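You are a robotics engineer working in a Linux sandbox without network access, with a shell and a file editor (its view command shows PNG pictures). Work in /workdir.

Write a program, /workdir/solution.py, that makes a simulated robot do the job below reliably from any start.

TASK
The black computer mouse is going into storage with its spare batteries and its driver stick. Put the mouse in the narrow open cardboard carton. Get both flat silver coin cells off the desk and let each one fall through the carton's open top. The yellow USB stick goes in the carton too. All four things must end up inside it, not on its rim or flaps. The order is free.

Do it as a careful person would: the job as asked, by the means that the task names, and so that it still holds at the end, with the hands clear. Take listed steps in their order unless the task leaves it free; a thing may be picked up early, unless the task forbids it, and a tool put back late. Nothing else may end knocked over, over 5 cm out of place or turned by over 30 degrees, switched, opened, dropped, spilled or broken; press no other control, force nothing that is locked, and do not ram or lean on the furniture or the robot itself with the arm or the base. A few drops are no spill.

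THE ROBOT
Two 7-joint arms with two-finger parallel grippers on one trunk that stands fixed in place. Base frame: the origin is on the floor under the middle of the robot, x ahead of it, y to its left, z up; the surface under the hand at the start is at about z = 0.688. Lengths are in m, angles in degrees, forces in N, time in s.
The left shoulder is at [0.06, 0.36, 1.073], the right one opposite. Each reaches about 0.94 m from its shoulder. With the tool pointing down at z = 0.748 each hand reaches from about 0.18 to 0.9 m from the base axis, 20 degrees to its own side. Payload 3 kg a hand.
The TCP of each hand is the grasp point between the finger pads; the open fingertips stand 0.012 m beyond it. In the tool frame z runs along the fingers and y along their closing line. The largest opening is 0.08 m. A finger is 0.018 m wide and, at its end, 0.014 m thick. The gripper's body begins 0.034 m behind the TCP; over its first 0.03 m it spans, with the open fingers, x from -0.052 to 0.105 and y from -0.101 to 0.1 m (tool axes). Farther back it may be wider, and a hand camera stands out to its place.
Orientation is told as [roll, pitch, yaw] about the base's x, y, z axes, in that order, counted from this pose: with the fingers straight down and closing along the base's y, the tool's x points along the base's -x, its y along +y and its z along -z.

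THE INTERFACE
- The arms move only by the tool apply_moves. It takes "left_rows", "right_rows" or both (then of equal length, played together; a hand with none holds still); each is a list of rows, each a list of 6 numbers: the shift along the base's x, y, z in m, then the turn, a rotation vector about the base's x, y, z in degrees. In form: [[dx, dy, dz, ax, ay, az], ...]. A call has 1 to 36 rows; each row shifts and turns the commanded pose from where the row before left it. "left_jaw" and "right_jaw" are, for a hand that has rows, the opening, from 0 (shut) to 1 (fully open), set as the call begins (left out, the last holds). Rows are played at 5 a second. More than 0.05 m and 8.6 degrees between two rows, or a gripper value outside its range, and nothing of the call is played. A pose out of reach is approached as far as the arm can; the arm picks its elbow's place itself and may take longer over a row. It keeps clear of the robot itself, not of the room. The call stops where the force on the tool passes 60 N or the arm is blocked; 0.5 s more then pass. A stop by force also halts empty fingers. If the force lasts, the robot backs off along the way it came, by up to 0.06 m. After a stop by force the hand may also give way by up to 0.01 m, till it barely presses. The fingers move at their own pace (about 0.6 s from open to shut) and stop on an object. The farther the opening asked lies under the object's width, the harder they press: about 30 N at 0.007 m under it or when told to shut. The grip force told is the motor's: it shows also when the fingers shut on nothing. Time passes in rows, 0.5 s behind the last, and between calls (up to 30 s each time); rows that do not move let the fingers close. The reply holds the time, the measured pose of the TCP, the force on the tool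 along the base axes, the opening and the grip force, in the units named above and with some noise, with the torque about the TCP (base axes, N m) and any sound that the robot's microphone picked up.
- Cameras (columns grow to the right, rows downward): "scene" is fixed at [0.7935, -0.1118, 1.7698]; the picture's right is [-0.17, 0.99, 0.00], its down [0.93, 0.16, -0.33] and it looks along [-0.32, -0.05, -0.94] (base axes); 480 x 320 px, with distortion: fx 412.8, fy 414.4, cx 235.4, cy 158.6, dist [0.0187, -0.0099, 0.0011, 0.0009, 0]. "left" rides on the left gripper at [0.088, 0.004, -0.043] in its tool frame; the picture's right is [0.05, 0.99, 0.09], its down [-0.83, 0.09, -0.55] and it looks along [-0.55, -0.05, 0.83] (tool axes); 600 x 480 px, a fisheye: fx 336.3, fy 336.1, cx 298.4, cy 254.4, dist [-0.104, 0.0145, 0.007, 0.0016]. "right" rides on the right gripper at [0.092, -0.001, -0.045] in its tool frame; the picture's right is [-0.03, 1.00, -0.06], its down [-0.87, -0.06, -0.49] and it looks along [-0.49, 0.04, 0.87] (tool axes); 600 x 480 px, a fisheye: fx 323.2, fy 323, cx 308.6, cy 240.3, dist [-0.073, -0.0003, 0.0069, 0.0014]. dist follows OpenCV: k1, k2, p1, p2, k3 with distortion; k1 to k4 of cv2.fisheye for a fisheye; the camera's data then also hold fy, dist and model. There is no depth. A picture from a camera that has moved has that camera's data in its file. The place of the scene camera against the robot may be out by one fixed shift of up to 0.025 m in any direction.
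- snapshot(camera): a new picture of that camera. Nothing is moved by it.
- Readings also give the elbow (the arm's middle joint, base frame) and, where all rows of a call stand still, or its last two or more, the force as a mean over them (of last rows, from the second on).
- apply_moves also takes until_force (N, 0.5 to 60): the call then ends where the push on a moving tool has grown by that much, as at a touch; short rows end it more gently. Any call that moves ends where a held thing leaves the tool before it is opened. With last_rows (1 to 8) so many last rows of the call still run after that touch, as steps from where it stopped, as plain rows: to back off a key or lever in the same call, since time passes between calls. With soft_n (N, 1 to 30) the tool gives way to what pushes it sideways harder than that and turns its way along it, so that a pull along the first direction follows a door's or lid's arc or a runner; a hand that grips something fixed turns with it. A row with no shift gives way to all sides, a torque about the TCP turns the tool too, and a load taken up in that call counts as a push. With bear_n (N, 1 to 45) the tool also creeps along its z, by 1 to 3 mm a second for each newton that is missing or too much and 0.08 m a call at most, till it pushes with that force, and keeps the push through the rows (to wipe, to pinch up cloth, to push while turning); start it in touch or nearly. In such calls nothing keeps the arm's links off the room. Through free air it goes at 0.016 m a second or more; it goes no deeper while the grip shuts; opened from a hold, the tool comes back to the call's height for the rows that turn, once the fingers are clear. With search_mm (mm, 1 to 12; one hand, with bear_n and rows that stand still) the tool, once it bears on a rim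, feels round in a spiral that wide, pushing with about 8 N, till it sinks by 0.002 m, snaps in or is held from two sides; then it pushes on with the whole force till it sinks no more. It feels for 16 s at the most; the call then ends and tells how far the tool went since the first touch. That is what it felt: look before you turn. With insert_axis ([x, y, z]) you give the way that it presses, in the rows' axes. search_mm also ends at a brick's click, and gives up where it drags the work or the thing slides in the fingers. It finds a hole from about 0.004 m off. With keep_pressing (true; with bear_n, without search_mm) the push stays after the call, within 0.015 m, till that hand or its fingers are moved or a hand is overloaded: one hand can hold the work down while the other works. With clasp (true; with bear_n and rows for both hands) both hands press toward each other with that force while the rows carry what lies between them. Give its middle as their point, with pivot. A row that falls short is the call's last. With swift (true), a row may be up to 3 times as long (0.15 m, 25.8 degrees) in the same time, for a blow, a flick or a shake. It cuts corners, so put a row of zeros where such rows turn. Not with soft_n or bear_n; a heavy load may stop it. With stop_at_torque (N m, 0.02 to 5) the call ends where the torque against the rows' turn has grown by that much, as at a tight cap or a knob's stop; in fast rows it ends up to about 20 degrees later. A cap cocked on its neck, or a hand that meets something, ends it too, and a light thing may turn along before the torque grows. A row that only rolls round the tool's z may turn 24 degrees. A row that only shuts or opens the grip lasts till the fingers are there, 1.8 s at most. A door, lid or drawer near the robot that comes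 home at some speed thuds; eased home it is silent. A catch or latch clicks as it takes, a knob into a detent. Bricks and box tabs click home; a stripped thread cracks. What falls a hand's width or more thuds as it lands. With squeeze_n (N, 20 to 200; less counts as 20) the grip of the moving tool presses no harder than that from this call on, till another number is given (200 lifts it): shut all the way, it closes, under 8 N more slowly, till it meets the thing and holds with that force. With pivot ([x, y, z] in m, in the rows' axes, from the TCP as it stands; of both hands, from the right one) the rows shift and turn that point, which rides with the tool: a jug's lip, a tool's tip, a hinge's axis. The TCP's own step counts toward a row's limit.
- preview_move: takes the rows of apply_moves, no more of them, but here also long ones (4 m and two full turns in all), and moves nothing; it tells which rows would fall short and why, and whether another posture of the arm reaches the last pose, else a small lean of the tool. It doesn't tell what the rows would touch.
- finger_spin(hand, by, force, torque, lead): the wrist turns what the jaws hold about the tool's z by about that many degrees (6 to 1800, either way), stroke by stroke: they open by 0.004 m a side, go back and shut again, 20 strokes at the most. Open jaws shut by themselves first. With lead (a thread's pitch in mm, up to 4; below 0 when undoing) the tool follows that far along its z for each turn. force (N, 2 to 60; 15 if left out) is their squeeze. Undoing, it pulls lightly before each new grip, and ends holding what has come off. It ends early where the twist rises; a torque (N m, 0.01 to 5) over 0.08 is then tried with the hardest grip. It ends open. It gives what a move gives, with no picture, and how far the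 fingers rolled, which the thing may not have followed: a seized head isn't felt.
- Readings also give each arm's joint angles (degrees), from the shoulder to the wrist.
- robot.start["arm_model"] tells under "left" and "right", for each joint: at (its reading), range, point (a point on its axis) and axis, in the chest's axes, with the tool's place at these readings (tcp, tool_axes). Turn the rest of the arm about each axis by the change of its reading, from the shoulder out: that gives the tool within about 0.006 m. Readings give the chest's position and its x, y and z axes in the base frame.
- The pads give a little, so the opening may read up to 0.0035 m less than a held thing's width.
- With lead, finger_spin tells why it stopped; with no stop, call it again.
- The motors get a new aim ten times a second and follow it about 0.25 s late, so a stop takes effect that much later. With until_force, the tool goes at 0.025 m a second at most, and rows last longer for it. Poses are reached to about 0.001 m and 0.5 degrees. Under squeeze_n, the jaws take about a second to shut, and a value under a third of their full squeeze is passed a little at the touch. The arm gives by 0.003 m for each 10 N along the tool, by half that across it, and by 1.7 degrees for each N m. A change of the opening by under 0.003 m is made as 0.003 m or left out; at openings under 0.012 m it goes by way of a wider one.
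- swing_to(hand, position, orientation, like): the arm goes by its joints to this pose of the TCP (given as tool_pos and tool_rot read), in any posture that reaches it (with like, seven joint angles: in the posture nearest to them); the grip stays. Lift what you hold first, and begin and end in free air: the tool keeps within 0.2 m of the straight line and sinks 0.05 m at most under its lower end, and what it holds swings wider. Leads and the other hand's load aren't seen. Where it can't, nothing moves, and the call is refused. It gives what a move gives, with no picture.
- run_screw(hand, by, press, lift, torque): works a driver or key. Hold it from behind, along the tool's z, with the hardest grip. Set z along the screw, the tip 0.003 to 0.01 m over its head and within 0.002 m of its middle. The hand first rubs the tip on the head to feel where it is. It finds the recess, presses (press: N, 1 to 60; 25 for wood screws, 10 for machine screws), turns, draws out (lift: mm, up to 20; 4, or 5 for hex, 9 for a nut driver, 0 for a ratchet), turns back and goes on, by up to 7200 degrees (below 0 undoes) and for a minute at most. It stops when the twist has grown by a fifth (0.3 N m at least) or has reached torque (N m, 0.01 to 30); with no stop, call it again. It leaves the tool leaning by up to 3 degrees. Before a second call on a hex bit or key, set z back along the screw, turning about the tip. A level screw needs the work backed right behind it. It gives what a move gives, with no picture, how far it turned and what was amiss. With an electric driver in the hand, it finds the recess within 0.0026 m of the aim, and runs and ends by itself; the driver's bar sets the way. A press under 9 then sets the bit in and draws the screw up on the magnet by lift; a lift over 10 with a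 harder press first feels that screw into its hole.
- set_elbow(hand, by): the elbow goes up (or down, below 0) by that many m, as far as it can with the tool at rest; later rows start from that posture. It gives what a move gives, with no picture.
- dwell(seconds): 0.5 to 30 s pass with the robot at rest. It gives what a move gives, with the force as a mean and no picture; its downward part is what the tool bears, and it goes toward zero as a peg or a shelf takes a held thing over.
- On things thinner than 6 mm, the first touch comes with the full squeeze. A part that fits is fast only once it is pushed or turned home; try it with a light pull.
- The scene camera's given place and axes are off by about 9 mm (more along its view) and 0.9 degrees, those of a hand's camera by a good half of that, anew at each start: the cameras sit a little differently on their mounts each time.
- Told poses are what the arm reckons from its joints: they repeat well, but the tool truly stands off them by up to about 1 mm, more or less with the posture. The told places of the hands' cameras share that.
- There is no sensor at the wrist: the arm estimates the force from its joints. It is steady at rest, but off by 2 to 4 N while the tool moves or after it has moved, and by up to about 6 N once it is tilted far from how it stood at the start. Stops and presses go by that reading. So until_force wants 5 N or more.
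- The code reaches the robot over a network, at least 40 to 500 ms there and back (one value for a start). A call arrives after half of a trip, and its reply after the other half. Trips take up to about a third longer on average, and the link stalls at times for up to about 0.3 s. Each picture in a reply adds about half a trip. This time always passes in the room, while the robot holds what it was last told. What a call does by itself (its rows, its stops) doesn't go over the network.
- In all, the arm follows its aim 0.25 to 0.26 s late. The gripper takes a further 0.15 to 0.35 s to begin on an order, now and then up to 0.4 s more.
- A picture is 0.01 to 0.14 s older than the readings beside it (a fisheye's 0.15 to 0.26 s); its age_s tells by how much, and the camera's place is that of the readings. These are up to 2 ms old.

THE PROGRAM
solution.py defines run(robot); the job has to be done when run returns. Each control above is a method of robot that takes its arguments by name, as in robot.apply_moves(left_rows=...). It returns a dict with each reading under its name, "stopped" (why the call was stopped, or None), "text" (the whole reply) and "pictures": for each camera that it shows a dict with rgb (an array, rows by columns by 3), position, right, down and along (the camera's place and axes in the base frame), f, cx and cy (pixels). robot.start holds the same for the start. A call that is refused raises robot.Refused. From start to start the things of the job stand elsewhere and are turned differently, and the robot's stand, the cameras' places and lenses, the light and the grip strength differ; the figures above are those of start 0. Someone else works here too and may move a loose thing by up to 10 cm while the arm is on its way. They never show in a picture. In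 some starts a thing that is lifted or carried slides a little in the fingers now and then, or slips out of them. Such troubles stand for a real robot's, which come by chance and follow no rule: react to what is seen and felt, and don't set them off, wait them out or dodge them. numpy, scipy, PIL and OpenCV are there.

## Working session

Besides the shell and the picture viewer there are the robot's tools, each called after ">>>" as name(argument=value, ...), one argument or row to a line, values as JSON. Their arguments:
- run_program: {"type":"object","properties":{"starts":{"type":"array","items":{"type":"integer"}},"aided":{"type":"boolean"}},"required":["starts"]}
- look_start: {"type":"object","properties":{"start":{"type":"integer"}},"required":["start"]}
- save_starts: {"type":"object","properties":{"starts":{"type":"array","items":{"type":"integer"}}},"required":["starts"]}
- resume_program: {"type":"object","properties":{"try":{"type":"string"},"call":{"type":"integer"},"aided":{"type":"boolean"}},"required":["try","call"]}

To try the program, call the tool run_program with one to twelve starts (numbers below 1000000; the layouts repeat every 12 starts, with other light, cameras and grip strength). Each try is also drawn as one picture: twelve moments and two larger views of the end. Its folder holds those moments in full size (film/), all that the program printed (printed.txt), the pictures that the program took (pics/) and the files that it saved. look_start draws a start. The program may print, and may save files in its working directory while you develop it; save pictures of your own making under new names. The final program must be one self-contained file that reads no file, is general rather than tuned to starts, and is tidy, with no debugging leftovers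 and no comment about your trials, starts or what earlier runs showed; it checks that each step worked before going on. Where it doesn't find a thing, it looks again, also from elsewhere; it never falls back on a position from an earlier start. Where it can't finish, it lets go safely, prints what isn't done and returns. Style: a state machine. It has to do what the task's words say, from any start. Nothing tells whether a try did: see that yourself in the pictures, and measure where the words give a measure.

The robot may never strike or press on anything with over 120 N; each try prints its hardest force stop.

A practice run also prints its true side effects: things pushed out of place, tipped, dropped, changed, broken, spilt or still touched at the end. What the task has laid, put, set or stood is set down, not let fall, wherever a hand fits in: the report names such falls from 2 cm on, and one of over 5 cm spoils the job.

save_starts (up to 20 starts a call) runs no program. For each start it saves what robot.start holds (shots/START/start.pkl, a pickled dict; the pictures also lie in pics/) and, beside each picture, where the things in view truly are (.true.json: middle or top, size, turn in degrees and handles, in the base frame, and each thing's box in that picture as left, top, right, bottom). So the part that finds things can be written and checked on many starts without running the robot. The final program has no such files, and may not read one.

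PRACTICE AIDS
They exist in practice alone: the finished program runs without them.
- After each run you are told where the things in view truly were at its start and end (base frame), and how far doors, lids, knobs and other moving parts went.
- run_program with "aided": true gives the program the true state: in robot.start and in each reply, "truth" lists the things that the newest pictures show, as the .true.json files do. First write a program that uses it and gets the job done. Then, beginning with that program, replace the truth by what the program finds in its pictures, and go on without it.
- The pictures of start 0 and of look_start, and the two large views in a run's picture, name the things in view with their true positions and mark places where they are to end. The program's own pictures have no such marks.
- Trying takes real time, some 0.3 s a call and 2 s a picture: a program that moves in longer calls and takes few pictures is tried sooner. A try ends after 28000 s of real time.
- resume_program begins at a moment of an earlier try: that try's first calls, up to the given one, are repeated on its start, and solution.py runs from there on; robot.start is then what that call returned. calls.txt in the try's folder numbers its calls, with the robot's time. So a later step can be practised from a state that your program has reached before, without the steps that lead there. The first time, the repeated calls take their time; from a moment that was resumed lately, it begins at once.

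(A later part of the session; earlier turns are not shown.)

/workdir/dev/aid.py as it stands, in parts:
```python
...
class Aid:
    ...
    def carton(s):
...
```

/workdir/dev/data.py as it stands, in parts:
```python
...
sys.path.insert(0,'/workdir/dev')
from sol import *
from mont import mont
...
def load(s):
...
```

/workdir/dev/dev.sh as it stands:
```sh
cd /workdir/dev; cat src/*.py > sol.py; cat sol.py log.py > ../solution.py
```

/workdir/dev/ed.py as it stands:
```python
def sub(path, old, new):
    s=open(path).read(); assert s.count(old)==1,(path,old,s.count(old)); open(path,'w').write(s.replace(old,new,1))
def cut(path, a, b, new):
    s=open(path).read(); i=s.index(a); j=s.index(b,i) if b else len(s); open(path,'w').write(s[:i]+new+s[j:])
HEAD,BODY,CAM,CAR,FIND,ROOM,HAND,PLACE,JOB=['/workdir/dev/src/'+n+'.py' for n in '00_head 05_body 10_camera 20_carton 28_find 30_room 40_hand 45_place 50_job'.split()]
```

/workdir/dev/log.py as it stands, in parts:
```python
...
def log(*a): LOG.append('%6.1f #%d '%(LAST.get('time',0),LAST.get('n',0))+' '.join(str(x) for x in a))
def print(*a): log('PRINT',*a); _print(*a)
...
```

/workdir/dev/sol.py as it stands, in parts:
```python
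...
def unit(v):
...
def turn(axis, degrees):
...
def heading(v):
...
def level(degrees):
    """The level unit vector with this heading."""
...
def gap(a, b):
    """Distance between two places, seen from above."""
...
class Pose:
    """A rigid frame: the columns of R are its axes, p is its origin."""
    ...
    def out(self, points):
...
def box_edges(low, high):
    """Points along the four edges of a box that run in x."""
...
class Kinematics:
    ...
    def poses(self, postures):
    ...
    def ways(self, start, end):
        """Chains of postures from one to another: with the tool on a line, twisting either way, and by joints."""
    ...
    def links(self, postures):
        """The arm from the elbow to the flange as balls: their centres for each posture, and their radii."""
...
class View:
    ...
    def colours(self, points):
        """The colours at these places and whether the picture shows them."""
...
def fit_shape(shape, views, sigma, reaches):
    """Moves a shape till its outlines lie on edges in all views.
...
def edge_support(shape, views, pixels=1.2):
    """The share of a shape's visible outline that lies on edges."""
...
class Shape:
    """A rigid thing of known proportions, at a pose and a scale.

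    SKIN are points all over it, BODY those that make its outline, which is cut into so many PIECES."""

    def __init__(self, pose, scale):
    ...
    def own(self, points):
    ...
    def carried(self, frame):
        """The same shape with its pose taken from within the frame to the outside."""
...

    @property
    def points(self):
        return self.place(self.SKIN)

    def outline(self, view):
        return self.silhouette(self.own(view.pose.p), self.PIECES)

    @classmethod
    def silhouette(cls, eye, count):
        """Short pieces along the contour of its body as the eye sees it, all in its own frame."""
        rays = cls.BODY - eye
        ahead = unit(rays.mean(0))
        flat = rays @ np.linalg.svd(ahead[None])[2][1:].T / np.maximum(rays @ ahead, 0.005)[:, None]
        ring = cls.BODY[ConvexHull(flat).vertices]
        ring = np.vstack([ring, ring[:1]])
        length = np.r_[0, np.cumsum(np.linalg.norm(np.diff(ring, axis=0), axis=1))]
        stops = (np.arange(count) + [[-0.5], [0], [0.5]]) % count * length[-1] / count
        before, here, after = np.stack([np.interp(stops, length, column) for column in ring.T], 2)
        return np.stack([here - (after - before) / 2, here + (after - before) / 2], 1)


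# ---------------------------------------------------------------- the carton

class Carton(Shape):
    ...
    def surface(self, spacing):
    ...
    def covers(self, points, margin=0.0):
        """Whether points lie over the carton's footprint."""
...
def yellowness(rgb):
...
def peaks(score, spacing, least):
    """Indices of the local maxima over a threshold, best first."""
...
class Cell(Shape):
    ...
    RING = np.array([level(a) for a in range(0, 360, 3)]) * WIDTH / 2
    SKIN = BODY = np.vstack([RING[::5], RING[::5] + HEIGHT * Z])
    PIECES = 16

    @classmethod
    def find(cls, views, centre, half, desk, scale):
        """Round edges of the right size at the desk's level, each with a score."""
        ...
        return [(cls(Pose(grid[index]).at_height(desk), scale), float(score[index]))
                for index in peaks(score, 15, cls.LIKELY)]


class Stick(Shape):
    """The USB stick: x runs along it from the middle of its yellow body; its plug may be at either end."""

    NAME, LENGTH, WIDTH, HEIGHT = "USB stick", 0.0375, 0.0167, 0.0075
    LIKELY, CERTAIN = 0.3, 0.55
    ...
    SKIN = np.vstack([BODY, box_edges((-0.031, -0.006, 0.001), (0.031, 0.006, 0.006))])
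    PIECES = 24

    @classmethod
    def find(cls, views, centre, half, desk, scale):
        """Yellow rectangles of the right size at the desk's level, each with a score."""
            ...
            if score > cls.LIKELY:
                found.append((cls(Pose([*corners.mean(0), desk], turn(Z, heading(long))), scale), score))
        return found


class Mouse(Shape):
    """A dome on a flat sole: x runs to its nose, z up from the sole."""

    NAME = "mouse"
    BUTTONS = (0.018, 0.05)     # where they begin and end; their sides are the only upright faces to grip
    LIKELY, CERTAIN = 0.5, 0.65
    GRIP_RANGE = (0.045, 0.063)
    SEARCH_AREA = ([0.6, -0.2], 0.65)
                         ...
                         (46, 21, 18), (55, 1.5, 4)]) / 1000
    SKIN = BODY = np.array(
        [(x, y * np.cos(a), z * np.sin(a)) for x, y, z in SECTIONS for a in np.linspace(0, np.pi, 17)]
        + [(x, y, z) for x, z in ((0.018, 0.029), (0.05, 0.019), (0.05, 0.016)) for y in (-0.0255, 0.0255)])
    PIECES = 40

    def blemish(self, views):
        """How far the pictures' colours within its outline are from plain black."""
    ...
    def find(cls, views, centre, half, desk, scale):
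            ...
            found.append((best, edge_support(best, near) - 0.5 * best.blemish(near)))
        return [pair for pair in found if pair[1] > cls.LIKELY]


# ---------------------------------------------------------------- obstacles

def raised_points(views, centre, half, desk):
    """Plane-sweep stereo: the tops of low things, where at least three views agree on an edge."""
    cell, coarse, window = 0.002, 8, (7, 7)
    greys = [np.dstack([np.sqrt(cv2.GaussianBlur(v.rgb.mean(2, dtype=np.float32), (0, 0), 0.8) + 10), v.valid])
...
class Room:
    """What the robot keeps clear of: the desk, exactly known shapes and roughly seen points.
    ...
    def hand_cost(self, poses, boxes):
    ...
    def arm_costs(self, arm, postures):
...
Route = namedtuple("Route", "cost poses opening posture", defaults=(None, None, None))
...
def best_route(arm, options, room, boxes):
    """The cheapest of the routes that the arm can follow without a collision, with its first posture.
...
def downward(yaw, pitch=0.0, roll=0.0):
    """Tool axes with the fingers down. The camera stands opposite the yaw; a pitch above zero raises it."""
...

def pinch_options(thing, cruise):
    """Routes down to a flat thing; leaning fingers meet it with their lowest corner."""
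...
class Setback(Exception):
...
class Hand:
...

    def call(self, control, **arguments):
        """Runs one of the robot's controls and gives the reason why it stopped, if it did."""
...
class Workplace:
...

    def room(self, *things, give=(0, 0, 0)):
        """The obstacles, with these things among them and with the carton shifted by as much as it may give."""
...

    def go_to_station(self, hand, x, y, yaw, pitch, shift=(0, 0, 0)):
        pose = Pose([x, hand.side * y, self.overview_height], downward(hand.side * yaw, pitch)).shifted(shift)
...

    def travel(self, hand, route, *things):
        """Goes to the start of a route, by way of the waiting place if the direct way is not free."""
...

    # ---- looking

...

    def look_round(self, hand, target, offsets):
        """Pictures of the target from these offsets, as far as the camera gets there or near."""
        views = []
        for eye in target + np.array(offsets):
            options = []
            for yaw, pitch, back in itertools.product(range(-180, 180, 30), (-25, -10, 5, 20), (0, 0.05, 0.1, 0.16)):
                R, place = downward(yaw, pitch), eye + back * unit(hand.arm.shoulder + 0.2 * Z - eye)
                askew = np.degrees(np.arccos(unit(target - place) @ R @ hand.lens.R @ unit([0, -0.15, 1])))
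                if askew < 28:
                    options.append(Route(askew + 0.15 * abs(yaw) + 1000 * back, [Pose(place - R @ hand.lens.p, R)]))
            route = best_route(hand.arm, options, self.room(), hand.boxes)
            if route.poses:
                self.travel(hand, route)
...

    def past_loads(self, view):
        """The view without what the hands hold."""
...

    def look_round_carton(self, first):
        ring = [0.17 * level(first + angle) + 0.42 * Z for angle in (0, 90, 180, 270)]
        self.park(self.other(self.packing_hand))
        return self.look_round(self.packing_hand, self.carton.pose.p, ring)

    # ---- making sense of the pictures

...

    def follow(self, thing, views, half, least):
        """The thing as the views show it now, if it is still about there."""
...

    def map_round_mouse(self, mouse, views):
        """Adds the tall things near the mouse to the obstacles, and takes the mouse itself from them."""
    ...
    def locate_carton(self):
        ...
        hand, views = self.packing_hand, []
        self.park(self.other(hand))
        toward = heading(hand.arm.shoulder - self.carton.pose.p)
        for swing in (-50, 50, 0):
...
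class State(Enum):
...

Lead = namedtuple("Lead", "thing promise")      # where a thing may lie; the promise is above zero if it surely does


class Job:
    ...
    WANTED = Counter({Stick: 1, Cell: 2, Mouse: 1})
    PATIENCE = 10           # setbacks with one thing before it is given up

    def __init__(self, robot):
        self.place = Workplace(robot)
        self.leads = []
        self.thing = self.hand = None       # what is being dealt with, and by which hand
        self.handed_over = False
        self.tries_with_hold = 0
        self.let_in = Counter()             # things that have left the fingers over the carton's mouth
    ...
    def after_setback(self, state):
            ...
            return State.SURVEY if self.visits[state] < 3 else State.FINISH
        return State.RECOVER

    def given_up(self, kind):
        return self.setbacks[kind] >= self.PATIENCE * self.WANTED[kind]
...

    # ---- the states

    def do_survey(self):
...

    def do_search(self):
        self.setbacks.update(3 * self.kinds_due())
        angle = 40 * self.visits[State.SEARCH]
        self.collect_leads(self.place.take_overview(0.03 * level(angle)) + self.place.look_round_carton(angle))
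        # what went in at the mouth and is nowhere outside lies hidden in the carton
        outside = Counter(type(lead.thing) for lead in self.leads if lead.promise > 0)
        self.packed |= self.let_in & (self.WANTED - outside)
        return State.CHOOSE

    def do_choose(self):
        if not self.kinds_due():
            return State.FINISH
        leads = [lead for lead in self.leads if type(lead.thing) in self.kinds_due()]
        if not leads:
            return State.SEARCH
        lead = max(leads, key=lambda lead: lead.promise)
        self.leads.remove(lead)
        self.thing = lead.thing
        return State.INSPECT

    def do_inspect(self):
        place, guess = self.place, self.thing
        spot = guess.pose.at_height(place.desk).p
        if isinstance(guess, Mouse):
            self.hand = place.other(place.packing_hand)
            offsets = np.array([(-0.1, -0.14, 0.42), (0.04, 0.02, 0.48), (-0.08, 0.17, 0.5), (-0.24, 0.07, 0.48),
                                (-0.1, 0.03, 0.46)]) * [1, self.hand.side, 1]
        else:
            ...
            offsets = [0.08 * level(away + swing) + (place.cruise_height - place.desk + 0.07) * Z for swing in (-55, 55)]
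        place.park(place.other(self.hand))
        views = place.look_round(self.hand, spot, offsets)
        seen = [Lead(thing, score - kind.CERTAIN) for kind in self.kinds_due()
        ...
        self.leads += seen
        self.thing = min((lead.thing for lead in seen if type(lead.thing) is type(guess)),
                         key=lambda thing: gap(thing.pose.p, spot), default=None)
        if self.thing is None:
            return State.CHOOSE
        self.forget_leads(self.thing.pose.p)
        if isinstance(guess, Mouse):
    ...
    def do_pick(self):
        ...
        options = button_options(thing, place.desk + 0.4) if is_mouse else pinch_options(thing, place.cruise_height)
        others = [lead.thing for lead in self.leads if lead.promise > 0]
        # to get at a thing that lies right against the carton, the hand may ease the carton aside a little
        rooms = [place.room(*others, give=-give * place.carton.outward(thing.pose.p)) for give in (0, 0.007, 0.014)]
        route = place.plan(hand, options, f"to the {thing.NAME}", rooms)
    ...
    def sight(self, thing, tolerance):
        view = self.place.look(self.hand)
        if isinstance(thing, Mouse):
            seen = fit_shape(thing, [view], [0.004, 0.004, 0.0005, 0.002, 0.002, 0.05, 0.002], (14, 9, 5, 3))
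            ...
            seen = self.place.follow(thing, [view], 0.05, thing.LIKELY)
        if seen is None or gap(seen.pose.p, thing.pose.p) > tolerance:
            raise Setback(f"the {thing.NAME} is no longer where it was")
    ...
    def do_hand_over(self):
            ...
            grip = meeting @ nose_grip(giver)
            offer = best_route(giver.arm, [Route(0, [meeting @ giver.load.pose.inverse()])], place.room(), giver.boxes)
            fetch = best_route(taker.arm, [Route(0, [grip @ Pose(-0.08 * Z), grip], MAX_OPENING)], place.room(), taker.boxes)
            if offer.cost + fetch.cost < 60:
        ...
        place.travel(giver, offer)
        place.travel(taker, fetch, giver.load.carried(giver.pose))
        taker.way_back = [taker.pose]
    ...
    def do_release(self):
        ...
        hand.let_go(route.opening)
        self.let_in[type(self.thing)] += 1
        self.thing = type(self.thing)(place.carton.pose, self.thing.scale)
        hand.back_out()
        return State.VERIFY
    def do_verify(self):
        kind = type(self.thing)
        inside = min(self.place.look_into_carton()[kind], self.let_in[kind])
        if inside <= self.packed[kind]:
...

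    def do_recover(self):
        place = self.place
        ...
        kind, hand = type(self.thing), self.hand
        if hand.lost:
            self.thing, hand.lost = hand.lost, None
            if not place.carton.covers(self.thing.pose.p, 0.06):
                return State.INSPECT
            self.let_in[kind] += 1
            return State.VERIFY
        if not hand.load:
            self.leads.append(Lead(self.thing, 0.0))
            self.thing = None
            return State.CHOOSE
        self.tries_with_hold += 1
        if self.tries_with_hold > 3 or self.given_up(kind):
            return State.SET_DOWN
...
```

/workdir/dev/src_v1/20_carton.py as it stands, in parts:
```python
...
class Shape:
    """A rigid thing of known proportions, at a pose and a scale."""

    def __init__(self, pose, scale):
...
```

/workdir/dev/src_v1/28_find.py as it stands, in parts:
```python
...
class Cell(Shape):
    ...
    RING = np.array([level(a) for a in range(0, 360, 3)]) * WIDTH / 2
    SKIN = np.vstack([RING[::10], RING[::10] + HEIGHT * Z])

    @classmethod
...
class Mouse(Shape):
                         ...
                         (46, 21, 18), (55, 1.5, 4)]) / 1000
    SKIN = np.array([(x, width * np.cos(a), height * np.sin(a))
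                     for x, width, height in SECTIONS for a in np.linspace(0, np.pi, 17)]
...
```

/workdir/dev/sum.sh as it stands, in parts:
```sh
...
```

View /workdir/dev/a.png

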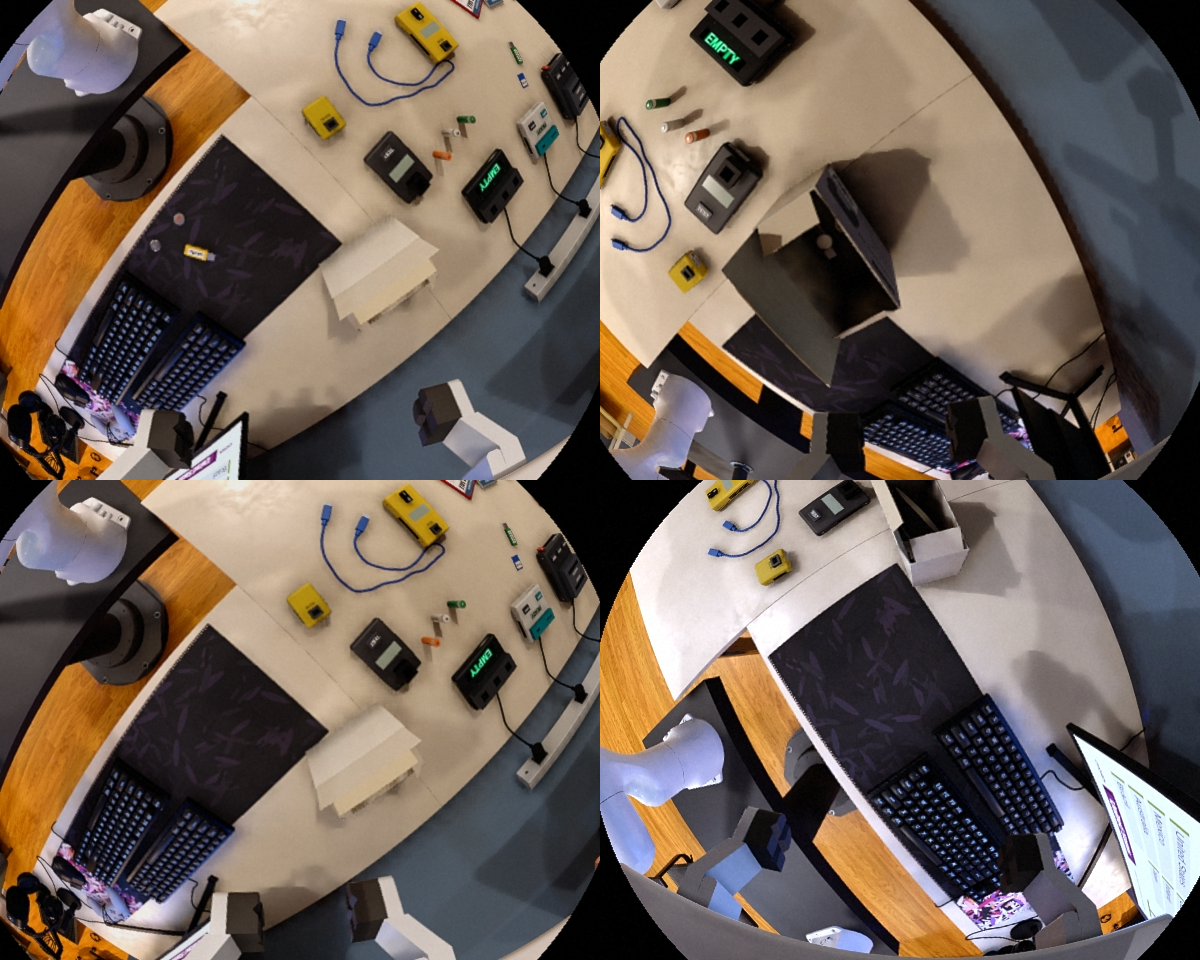

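```bash
cd /workdir && cat > solution.py <<'EOF'
import numpy as np
def run(robot):
    print(robot.start['left_joint angles'], robot.start['left_tool_pos'])
    for k in range(8):
        r=robot.apply_moves(left_rows=[[-.0035,.002,0,0,0,2.8]]*2+[[0]*6]*2)
        print(r['left_tool_pos'],r['left_joint angles'],r['left_wrist_force'],r['left_elbow'],r['stopped'])
    robot.snapshot(camera='right'); robot.snapshot(camera='scene')
EOF
python3 -c "
import pickle;st=pickle.load(open('shots/3/start.pkl','rb'));print(st['arm_model']['left']['range'],st['arm_model']['right']['range'],st['arm_model']['left']['axis'][0],st['arm_model']['left']['point'][0])"
```

```text
[[-164.0, 164.0], [-99.0, 99.0], [-164.0, 164.0], [6.0, 174.0], [-164.0, 164.0], [-33.0, 179.0], [-209.0, 119.0]] [[-164.0, 164.0], [-99.0, 99.0], [-164.0, 164.0], [6.0, 174.0], [-164.0, 164.0], [-33.0, 179.0], [-209.0, 119.0]] [0.0, 0.0, -1.0] [0.06, 0.36, 0.0]
```

>>> resume_program(
  try="015_start3",
  call=179,
)

```text
start 3: the program ran to its end; ended at 328 s after 10 calls; force stops 0; side effects: none; picture: runs/016_start3/film.png
truly, at the start (base frame, m): mouse middle [0.519, -0.329, 0.805], turned -77.0 degrees; open game pad carton middle [0.69, 0.49, 0.892], turned 87.0 degrees; old coin cell middle [0.423, 0.28, 0.786], turned -80.0 degrees; coin cell middle [0.427, 0.21, 0.786], turned 10.0 degrees; usb stick middle [0.493, 0.266, 0.788], turned 123.0 degrees
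truly, at the end (base frame, m): mouse middle [0.519, -0.329, 0.805], turned -77.0 degrees; open game pad carton middle [0.69, 0.49, 0.892], turned 87.0 degrees; old coin cell middle [0.702, 0.488, 0.788], turned 91.0 degrees; coin cell middle [0.67, 0.486, 0.798], turned -33.0 degrees; usb stick middle [0.665, 0.487, 0.792], turned -4.0 degrees; microphone gain knob middle [0.455, -0.474, 1.024], turned to 0.0 degrees (shut 0.0, open 240.0); microphone middle [0.454, -0.469, 0.975], turned to -0.1 degrees (shut -20.0, open 30.0); microphone light button middle [0.424, -0.514, 0.972], slid to -0.0 (shut 0.0, open 0.002); microphone mute button middle [0.429, -0.53, 0.975], slid to -0.0 (shut 0.0, open 0.002); battery tester test button middle [0.56, 0.627, 0.807], slid to -0.0 (shut 0.0, open 0.002); battery tester middle [0.597, 0.633, 0.803], turned -80.0 degrees; rechargeable battery middle [0.624, 0.713, 0.806], turned -3.0 degrees; parts tray middle [0.83, 0.882, 1.286], turned -85.0 degrees; rechargeable battery middle [0.602, 0.756, 0.806], turned -24.0 degrees; tester remote middle [0.45, 0.579, 0.8], turned -92.0 degrees; rechargeable battery middle [0.601, 0.804, 0.806], turned -30.0 degrees
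truly, parts that move: microphone gain knob turns from 0 (shut) to 240 (open) degrees: 0 at the start, 0 to 0 on the way, 0 at the end; microphone turns from -20 (shut) to 30 (open) degrees: -0.1 at the start, -0.1 to -0.1 on the way, -0.1 at the end; microphone arm upper link turns from -5 (shut) to 70 (open) degrees: 0 at the start, 0 to 0 on the way, 0 at the end; monitor screen turns from -4 (shut) to 16 (open) degrees: -0.1 at the start, -0.1 to -0.1 on the way, -0.1 at the end; front keyboard backtick key slides from 0 (shut) to 4 (open) mm: -0 at the start, -0 to -0 on the way, -0 at the end; rear keyboard left control key slides from 0 (shut) to 4 (open) mm: -0 at the start, -0 to -0 on the way, -0 at the end; front keyboard escape key slides from 0 (shut) to 4 (open) mm: -0 at the start, -0 to -0 on the way, -0 at the end; front keyboard tab key slides from 0 (shut) to 4 (open) mm: -0 at the start, -0 to -0 on the way, -0 at the end
[-15.4, 24.9, 1.1, 72.4, -4.0, 82.6, -88.7] [0.7221, 0.5454, 1.1513]
[0.7151, 0.5492, 1.1501] [-15.3, 23.8, 0.3, 74.2, -3.7, 82.3, -84.0] [-0.9, -0.5, -0.3] [0.256, 0.4129, 1.329] None
[0.7079, 0.5535, 1.1506] [-15.2, 22.8, -0.5, 75.6, -3.3, 82.2, -79.0] [-1.5, -0.7, -0.3] [0.251, 0.4129, 1.332] None
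[0.7008, 0.5577, 1.1506] [-15.1, 21.8, -1.3, 77.1, -3.0, 82.1, -74.0] [-1.6, -1.8, -0.3] [0.2469, 0.412, 1.3359] None
[0.6945, 0.5611, 1.1504] [-14.8, 20.8, -2.1, 78.5, -3.0, 81.9, -69.1] [-1.2, -2.4, -0.8] [0.2421, 0.4111, 1.3389] None
[0.6898, 0.5589, 1.1497] [-13.9, 20.2, -2.7, 79.3, -4.2, 82.4, -65.1] [6.0, -10.1, -1.3] [0.24, 0.409, 1.3409] None
[0.6857, 0.5569, 1.1492] [-13.1, 20.1, -3.1, 79.4, -5.4, 83.6, -61.1] [12.4, -20.7, -3.0] [0.2399, 0.4069, 1.3409] None
[0.6814, 0.5554, 1.148] [-12.3, 19.8, -3.6, 79.9, -6.7, 84.3, -56.8] [16.6, -27.9, -4.4] [0.2391, 0.404, 1.3421] None
[0.6694, 0.5618, 1.1485] [-12.5, 16.0, -4.6, 86.0, -5.4, 79.4, -49.7] [-4.0, -30.4, -8.4] [0.2209, 0.403, 1.354] None
```

```bash
cd /workdir && ls runs/016_start3/pics | tail -6; python3 - <<'EOF'
import pickle,glob,json,numpy as np
T=pickle.load(open('/workdir/dev/cache/truth.pkl','rb'))
for i,t in enumerate(T):
    d=t['mouse']['foot_top_z'][0]
    print(i,round(d,3),t['open game pad carton']['centre'][:2],[(n,x['centre'],x['size']) for n,x in t.items() if x['foot_top_z'][1]>d+.12 and 'micro' not in n and 'carton' not in n])
EOF
cd runs/016_start3/pics; python3 -c "
import cv2,glob,numpy as np
a=cv2.imread(sorted(glob.glob('*right.png'))[-1]); b=cv2.resize(cv2.imread(sorted(glob.glob('*scene.png'))[-1]),(720,480)); cv2.imwrite('/workdir/dev/a.png',np.hstack([a,b]))"
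```

```text
220_right.json
220_right.png
221_scene.json
221_scene.pngTraceback (most recent call last):
  File "<stdin>", line 5, in <module>
KeyError: 'foot_top_z'
```

View /workdir/dev/a.png

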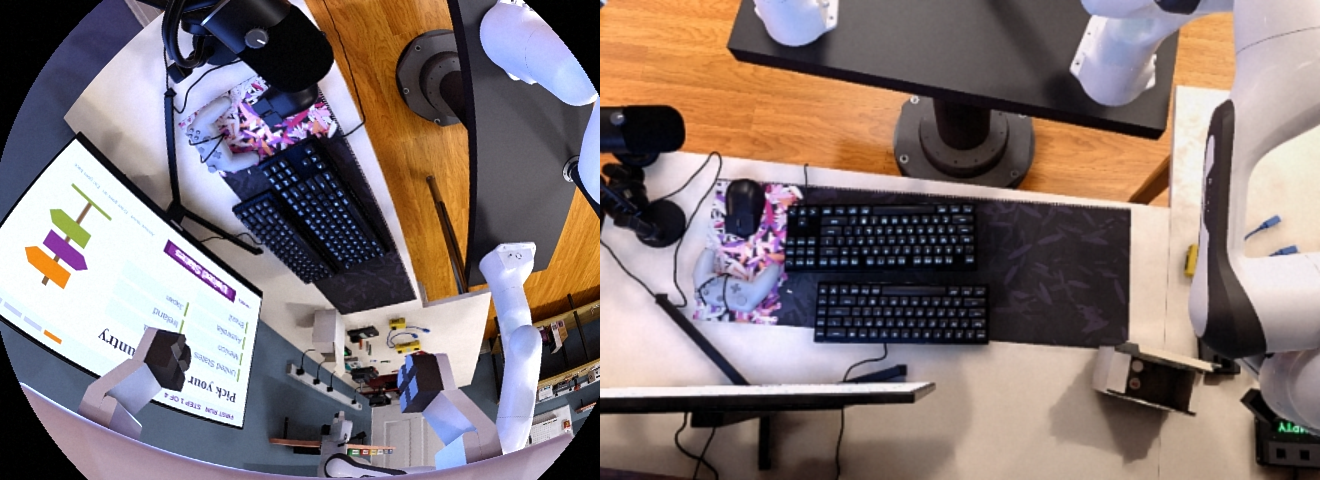

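```bash
cd /workdir; python3 - <<'EOF'
import pickle,glob,json,numpy as np
T=pickle.load(open('/workdir/dev/cache/truth.pkl','rb'))
names=set()
for i,t in enumerate(T):
    d=t['mouse']['foot_top_z'][0]
    print(i,round(d,3),t['open game pad carton']['centre'][:2],t['mouse']['centre'][:2],[(n,x['centre'],x.get('yaw')) for n,x in t.items() if 'centre' in x and (x['centre'][2]>d+.12 or n=='battery tester') and 'micro' not in n and 'carton' not in n])
    names|={n for n in t if 'key' not in n}
print(names); print(T[3]['monitor screen'])
EOF
cd runs/016_start3/pics; python3 -c "
import cv2,glob,numpy as np
a=cv2.imread(sorted(glob.glob('*right.png'))[-1]); cv2.imwrite('/workdir/dev/a.png',cv2.resize(a[290:480,230:560][::-1,::-1],None,fx=3,fy=3,interpolation=cv2.INTER_CUBIC))"
```

```text
0 0.691 [0.673, 0.11] [0.517, -0.54] [('monitor screen', [0.824, -0.46, 0.923], None), ('battery tester', [0.721, 0.27, 0.708], -135.0)]
1 0.728 [0.602, 0.093] [0.485, -0.579] [('monitor screen', [0.811, -0.508, 0.971], None), ('battery tester', [0.736, 0.266, 0.745], -104.0)]
2 0.797 [0.798, 0.316] [0.676, -0.359] [('battery tester', [0.764, 0.62, 0.817], -87.0)]
3 0.784 [0.69, 0.49] [0.519, -0.329] [('monitor screen', [0.849, -0.185, 1.048], None), ('battery tester', [0.597, 0.633, 0.803], -80.0)]
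4 0.795 [0.78, 0.244] [0.564, -0.567] [('battery tester', [0.713, 0.398, 0.814], -82.0)]
5 0.727 [0.732, 0.125] [0.666, -0.562] [('battery tester', [0.718, 0.315, 0.744], -87.0)]
6 0.798 [0.685, 0.287] [0.419, -0.37] [('monitor screen', [0.776, -0.282, 1.067], None), ('battery tester', [0.604, 0.569, 0.817], -119.0)]
7 0.777 [0.867, -0.008] [0.599, -0.653] [('battery tester', [0.77, 0.283, 0.795], -129.0)]
8 0.759 [0.55, 0.141] [0.515, -0.578] [('monitor screen', [0.859, -0.494, 1.017], None), ('battery tester', [0.748, 0.322, 0.777], -94.0)]
9 0.701 [0.75, 0.101] [0.532, -0.479] [('monitor screen', [0.831, -0.372, 0.933], None), ('battery tester', [0.664, 0.366, 0.717], -77.0)]
10 0.72 [0.662, 0.202] [0.606, -0.463] [('monitor screen', [0.91, -0.337, 0.96], None), ('battery tester', [0.713, 0.412, 0.737], -61.0)]
11 0.77 [0.889, -0.015] [0.583, -0.618] [('battery tester', [0.837, 0.285, 0.788], -89.0)]
{'mouse right button', 'monitor screen', 'coin cell', 'microphone mute button', 'mouse', 'mouse left button', 'open game pad carton', 'usb stick', 'battery tester', 'grey game pad left stick', 'grey game pad right stick', 'old coin cell', 'battery tester test button', 'blue patch lead right plug', 'microphone light button', 'tester remote', 'microphone gain knob', 'microphone', 'rechargeable battery'}
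{'name': 'monitor screen', 'centre': [0.849, -0.185, 1.048], 'handles': [[0.845, -0.186, 1.254]], 'moves': 'turns', 'axis': [-0.21, 0.98, 0.0], 'pivot': [0.867, -0.181, 1.034], 'now': -0.1, 'shut_open': [-4.0, 16.0]}
```

View /workdir/dev/a.png

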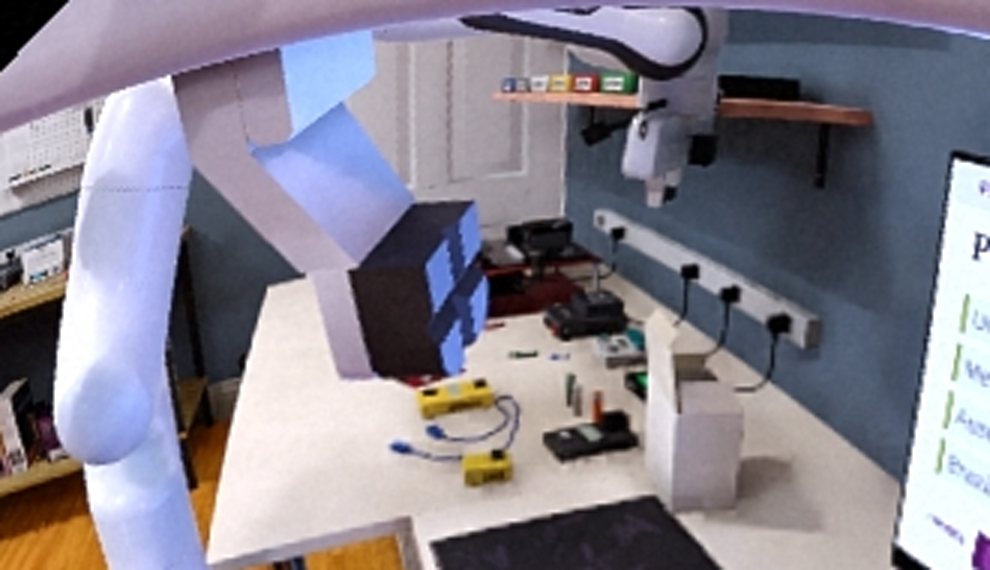

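```bash
cd /workdir && cat > dev/e.py <<'EOF'
exec(open('/workdir/dev/ed.py').read())
# silhouette back to the mouse only
s=open(CAR).read(); i=s.index("    def outline(self, view):\n        return self.silhouette"); j=s.index("\n# ---------------------------------------------------------------- the carton")
open(CAR,'w').write(s[:i]+s[j:])
sub(CAR,'''    """A rigid thing of known proportions, at a pose and a scale.

    SKIN are points all over it, BODY those that make its outline, which is cut into so many PIECES."""
''','''    """A rigid thing of known proportions, at a pose and a scale."""
''')
sub(FIND,"    SKIN = BODY = np.vstack([RING[::5], RING[::5] + HEIGHT * Z])\n    PIECES = 16\n","    SKIN = np.vstack([RING[::10], RING[::10] + HEIGHT * Z])\n")
sub(FIND,"    PIECES = 24\n","")
sub(FIND,"    PIECES = 40\n",'''
    def outline(self, view):
        return self.silhouette(self.own(view.pose.p), 40)

    @classmethod
    def silhouette(cls, eye, count):
        """Short pieces along the contour that the eye sees, all in the mouse's own frame."""
        rays = cls.SKIN - eye
        ahead = unit(rays.mean(0))
        flat = rays @ np.linalg.svd(ahead[None])[2][1:].T / np.maximum(rays @ ahead, 0.005)[:, None]
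        ring = cls.SKIN[ConvexHull(flat).vertices]
        ring = np.vstack([ring, ring[:1]])
        length = np.r_[0, np.cumsum(np.linalg.norm(np.diff(ring, axis=0), axis=1))]
        stops = (np.linspace(0, length[-1], count, endpoint=False) + [[-0.004], [0], [0.004]]) % length[-1]
        before, here, after = np.stack([np.interp(stops, length, column) for column in ring.T], 2)
        return np.stack([here - (after - before) / 2, here + (after - before) / 2], 1)
''')
sub(FIND,"    SKIN = BODY = np.array(","    SKIN = np.array(")
sub(FIND,'''                for index in peaks(score, 15, cls.LIKELY)]
''','''                for index in peaks(score, 15, cls.LIKELY)]

    def sighted(self, view):
        """The cell as a close view shows it, or None if it is gone."""
        found = self.find([view], self.pose.p, 0.022, self.pose.p[2], self.scale)
        return found[0][0] if found else None
''')
sub(FIND,'''turn(Z, heading(long))), scale), score))
        return found
''','''turn(Z, heading(long))), scale), score))
        return found

    def sighted(self, view):
        """The stick if a close view shows yellow all along both of its sides, or None."""
        middle = np.array([0, 0, self.HEIGHT / 2])
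        rgb, seen = view.colours(self.place(middle + 0.75 * (self.BODY - middle)).reshape(9, 4, 3))
        yellow = yellowness(rgb / view.white) > 0.15
        log("   stick yellow", round((yellow & seen).sum() / max(seen.sum(), 1), 2), seen.sum())
        return self if (yellow & seen).sum() >= 0.7 * seen.sum() else None
''')
sub(FIND,'''        return [pair for pair in found if pair[1] > cls.LIKELY]
''','''        return [pair for pair in found if pair[1] > cls.LIKELY]

    def sighted(self, view):
        """The mouse as a close view shows it, or None if it is gone."""
        fit = fit_shape(self, [view], [0.004, 0.004, 0.0005, 0.002, 0.002, 0.05, 0.002], (14, 9, 5, 3))
        log("   track", fit.pose.p, round(heading(fit.pose.R[:, 0]), 1), round(edge_support(fit, [view]), 2), round(fit.blemish([view]), 2))
        return fit if edge_support(fit, [view]) > 0.4 else None
''')
sub(HAND,'''    def call(self, control''','''    @property
    def points(self):
        """Points on the arm, the hand and its load."""
        centres, radii = self.arm.links(self.posture[None])
        balls = centres[0] + radii[:, None] * unit(list(itertools.product((-1, 0, 1), repeat=3)))[:, None]
        return np.vstack([balls.reshape(-1, 3)] + [self.pose.out(box_edges(*box)) for box in self.boxes()])

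    def call(self, control''')
cut(PLACE,"    def room(self","    def go_to_station",'''    def room(self, hand, *things, give=(0, 0, 0)):
        """A hand's obstacles, with these things among them and with the carton shifted by as much as it may give."""
        card = [self.carton.surface(0.004) + give] if self.carton else []
        return Room(self.desk, np.vstack(card + [thing.points for thing in (self.other(hand), *things)]),
                    np.vstack([self.clutter, self.tall_clutter]))

    def plan(self, hand, options, where, rooms=None):
        """The best of the routes in the first of the rooms that has a free one."""
        options = list(options)
        for room in rooms or [self.room(hand)]:
            route = best_route(hand.arm, options, room, hand.boxes)
            if route.poses:
                return route
        raise Setback(f"the {hand.name} hand finds no free way {where}")

    def best_way(self, hand, posture):
        """The chain of postures to that one which keeps clearest of the room, and its cost."""
        room, rated = self.room(hand), []
        for way in hand.arm.ways(hand.posture, posture):
            fine = np.linspace(way[:-1], way[1:], 12)[1:].reshape(-1, 7)
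            cost = room.hand_cost(hand.arm.poses(fine), hand.boxes()) + 0.6 * room.arm_costs(hand.arm, fine).max()
            rated.append((way, cost + 10 * len(rated)))
        return min(rated, key=lambda pair: pair[1])

''')
cut(PLACE,"    def travel(self","    # ---- looking",'''    def travel(self, hand, route):
        """Goes to the start of a route, by way of the waiting place if the direct way is not free."""
        way, cost = self.best_way(hand, route.posture)
        if cost > 70:
            self.park(hand)
            way, cost = self.best_way(hand, route.posture)
        if cost > 100:
            raise Setback(f"the way of the {hand.name} hand is not free")
        hand.swing_along(way, route.poses[0])

''')
cut(PLACE,"    def look_round(self","    def past_loads",'''    def look_round(self, hand, target, offsets):
        """Pictures of the target from these offsets, as far as the camera gets there or near."""
        self.park(self.other(hand))
        views = []
        for offset in offsets:
            route = best_route(hand.arm, viewing_options(hand, target + offset, target), self.room(hand), hand.boxes)
            if route.poses:
                self.travel(hand, route)
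                views.append(self.past_loads(self.look(hand)))
        return views

''')
cut(PLACE,"    def look_round_carton","    # ---- making sense",'''    def look_round_carton(self, first):
        ring = [0.13 * level(first + angle) + 0.38 * Z for angle in (0, 90, 180, 270)]
        return self.look_round(self.packing_hand, self.carton.pose.p, ring)

''')
cut(PLACE,"    def follow(self","    def map_round_mouse","")
sub(PLACE,'''        self.park(self.other(hand))
        toward''','''        toward''')
sub(PLACE,'''        self.park(self.other(self.packing_hand))
        above''','''        above''')
sub(ROOM,"def pinch_options",'''def viewing_options(hand, eye, target):
    """Poses in which the camera faces the target from the eye's place or from nearer the shoulder.

    The hand had best stay over the target or the near edge of the desk: beyond are a monitor and a wall shelf."""
    for yaw, pitch, back in itertools.product(range(-180, 180, 30), (-25, -10, 5, 20), (0, 0.05, 0.1, 0.16)):
        R, place = downward(yaw, pitch), eye + back * unit(hand.arm.shoulder + 0.2 * Z - eye)
        pose = Pose(place - R @ hand.lens.p, R)
        askew = np.degrees(np.arccos(unit(target - place) @ R @ hand.lens.R @ unit([0, -0.15, 1])))
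        astray = max(min(gap(pose.p, target) - 0.04, pose.p[0] - 0.55), 0)
        if askew < 28:
            yield Route(askew + 0.15 * abs(yaw) + 1000 * back + 800 * astray, [pose])


def pinch_options''')
# job
sub(JOB,'''Lead = namedtuple("Lead", "thing promise")      # where a thing may lie; the promise is above zero if it surely does
''','''Lead = namedtuple("Lead", "thing promise")      # where a thing may lie; the promise is above zero if it surely does
''')
sub(JOB,'''    PATIENCE = 10           # setbacks with one thing before it is given up
''','''    PATIENCE = 12           # setbacks with one thing before it is given up
    TRIES = 4               # setbacks at one place or with one hold before something else is tried
''')
sub(JOB,'''        self.leads = []
        self.thing''','''        self.leads = []
        self.missed = []                    # things as they lay when picking them up failed
        self.searched = False               # whether the desk has been searched since the last thing left a hand
        self.thing''')
sub(JOB,'''    # ---- the states
''','''    def misses(self, thing):
        return sum(type(other) is type(thing) and gap(other.pose.p, thing.pose.p) < 0.012 for other in self.missed)

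    def note_let_in(self, kind):
        self.let_in[kind] += 1
        self.searched = False

    # ---- the states
''')
cut(JOB,"    def do_search","    def do_inspect",'''    def do_search(self):
        self.setbacks.update(3 * self.kinds_due())
        angle = 40 * self.visits[State.SEARCH]
        self.collect_leads(self.place.take_overview(0.03 * level(angle)) + self.place.look_round_carton(angle))
        self.searched = True
        return State.CHOOSE

    def do_choose(self):
        self.thing = None
        if not self.kinds_due():
            return State.FINISH
        leads = [lead for lead in self.leads
                 if type(lead.thing) in self.kinds_due() and self.misses(lead.thing) < self.TRIES]
        if leads:
            lead = max(leads, key=lambda lead: lead.promise - 0.1 * self.misses(lead.thing))
            self.leads.remove(lead)
            self.thing = lead.thing
            return State.INSPECT
        # what went in at the mouth and is nowhere outside lies hidden in the carton
        outside = Counter(type(lead.thing) for lead in self.leads)
        hidden = (self.let_in & (self.WANTED - outside)) - self.packed
        if self.searched and hidden:
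            self.packed += hidden
            return State.CHOOSE
        return State.SEARCH

''')
sub(JOB,'''        place.park(place.other(self.hand))
        views = place.look_round''','''        views = place.look_round''')
sub(JOB,'''        self.thing = min((lead.thing for lead in seen if type(lead.thing) is type(guess)),
                         key=lambda thing: gap(thing.pose.p, spot), default=None)
        if self.thing is None:
            return State.CHOOSE
''','''        there = [thing for thing, _ in seen if type(thing) is type(guess) and gap(thing.pose.p, spot) < 0.06]
        if not there:
            return State.CHOOSE
        self.thing = min(there, key=lambda thing: gap(thing.pose.p, spot))
''')
sub(JOB,'''        others = [lead.thing for lead in self.leads if lead.promise > 0]
''','''        others = [other for other, promise in self.leads if promise > 0 and not isinstance(other, Mouse)]
''')
sub(JOB,"place.room(*others, give","place.room(hand, *others, give")
cut(JOB,"        view = self.place.look(self.hand)\n","        if seen is None or","        seen = thing.sighted(self.place.look(self.hand))\n")
sub(JOB,"place.room(), giver.boxes","place.room(giver), giver.boxes")
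sub(JOB,"place.room(), taker.boxes","place.room(taker), taker.boxes")
sub(JOB,"place.travel(taker, fetch, giver.load.carried(giver.pose))","place.travel(taker, fetch)")
sub(JOB,'''        self.let_in[type(self.thing)] += 1
        self.thing = type(self.thing)(place.carton.pose, self.thing.scale)
''','''        self.note_let_in(type(self.thing))
''')
cut(JOB,"        kind = type(self.thing)\n        inside","    def do_recover",'''        self.packed |= self.place.look_into_carton() & self.let_in
        return State.CHOOSE

''')
cut(JOB,"        if hand.lost:\n","        self.tries_with_hold += 1",'''        if hand.lost:
            self.thing, hand.lost = hand.lost, None
            if not place.carton.covers(self.thing.pose.p, 0.06):
                return State.INSPECT
            self.note_let_in(kind)
            self.leads.append(Lead(self.thing, 0.0))
            return State.VERIFY
        if not hand.load:
            return State.CHOOSE
''')
sub(JOB,"if self.tries_with_hold > 3 or","if self.tries_with_hold >= self.TRIES or")
sub(JOB,'''        return State.RECOVER

    def given_up''','''        if state in (State.INSPECT, State.PICK) and not (self.hand.load or self.hand.lost):
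            self.missed.append(self.thing)
            self.leads.append(Lead(self.thing, 0.2))
        return State.RECOVER

    def given_up''')
EOF
python3 dev/e.py && sh dev/dev.sh && python3 -c "
import ast;ast.parse(open('/workdir/solution.py').read())" && sed -i 's/^from sol import \*/import sol\nsol.log=lambda *a:None\nfrom sol import */' dev/data.py; sed -i 's/inside\\|/inside\\|yellow\\|/' dev/sum.sh
```

```text
(no output)
```

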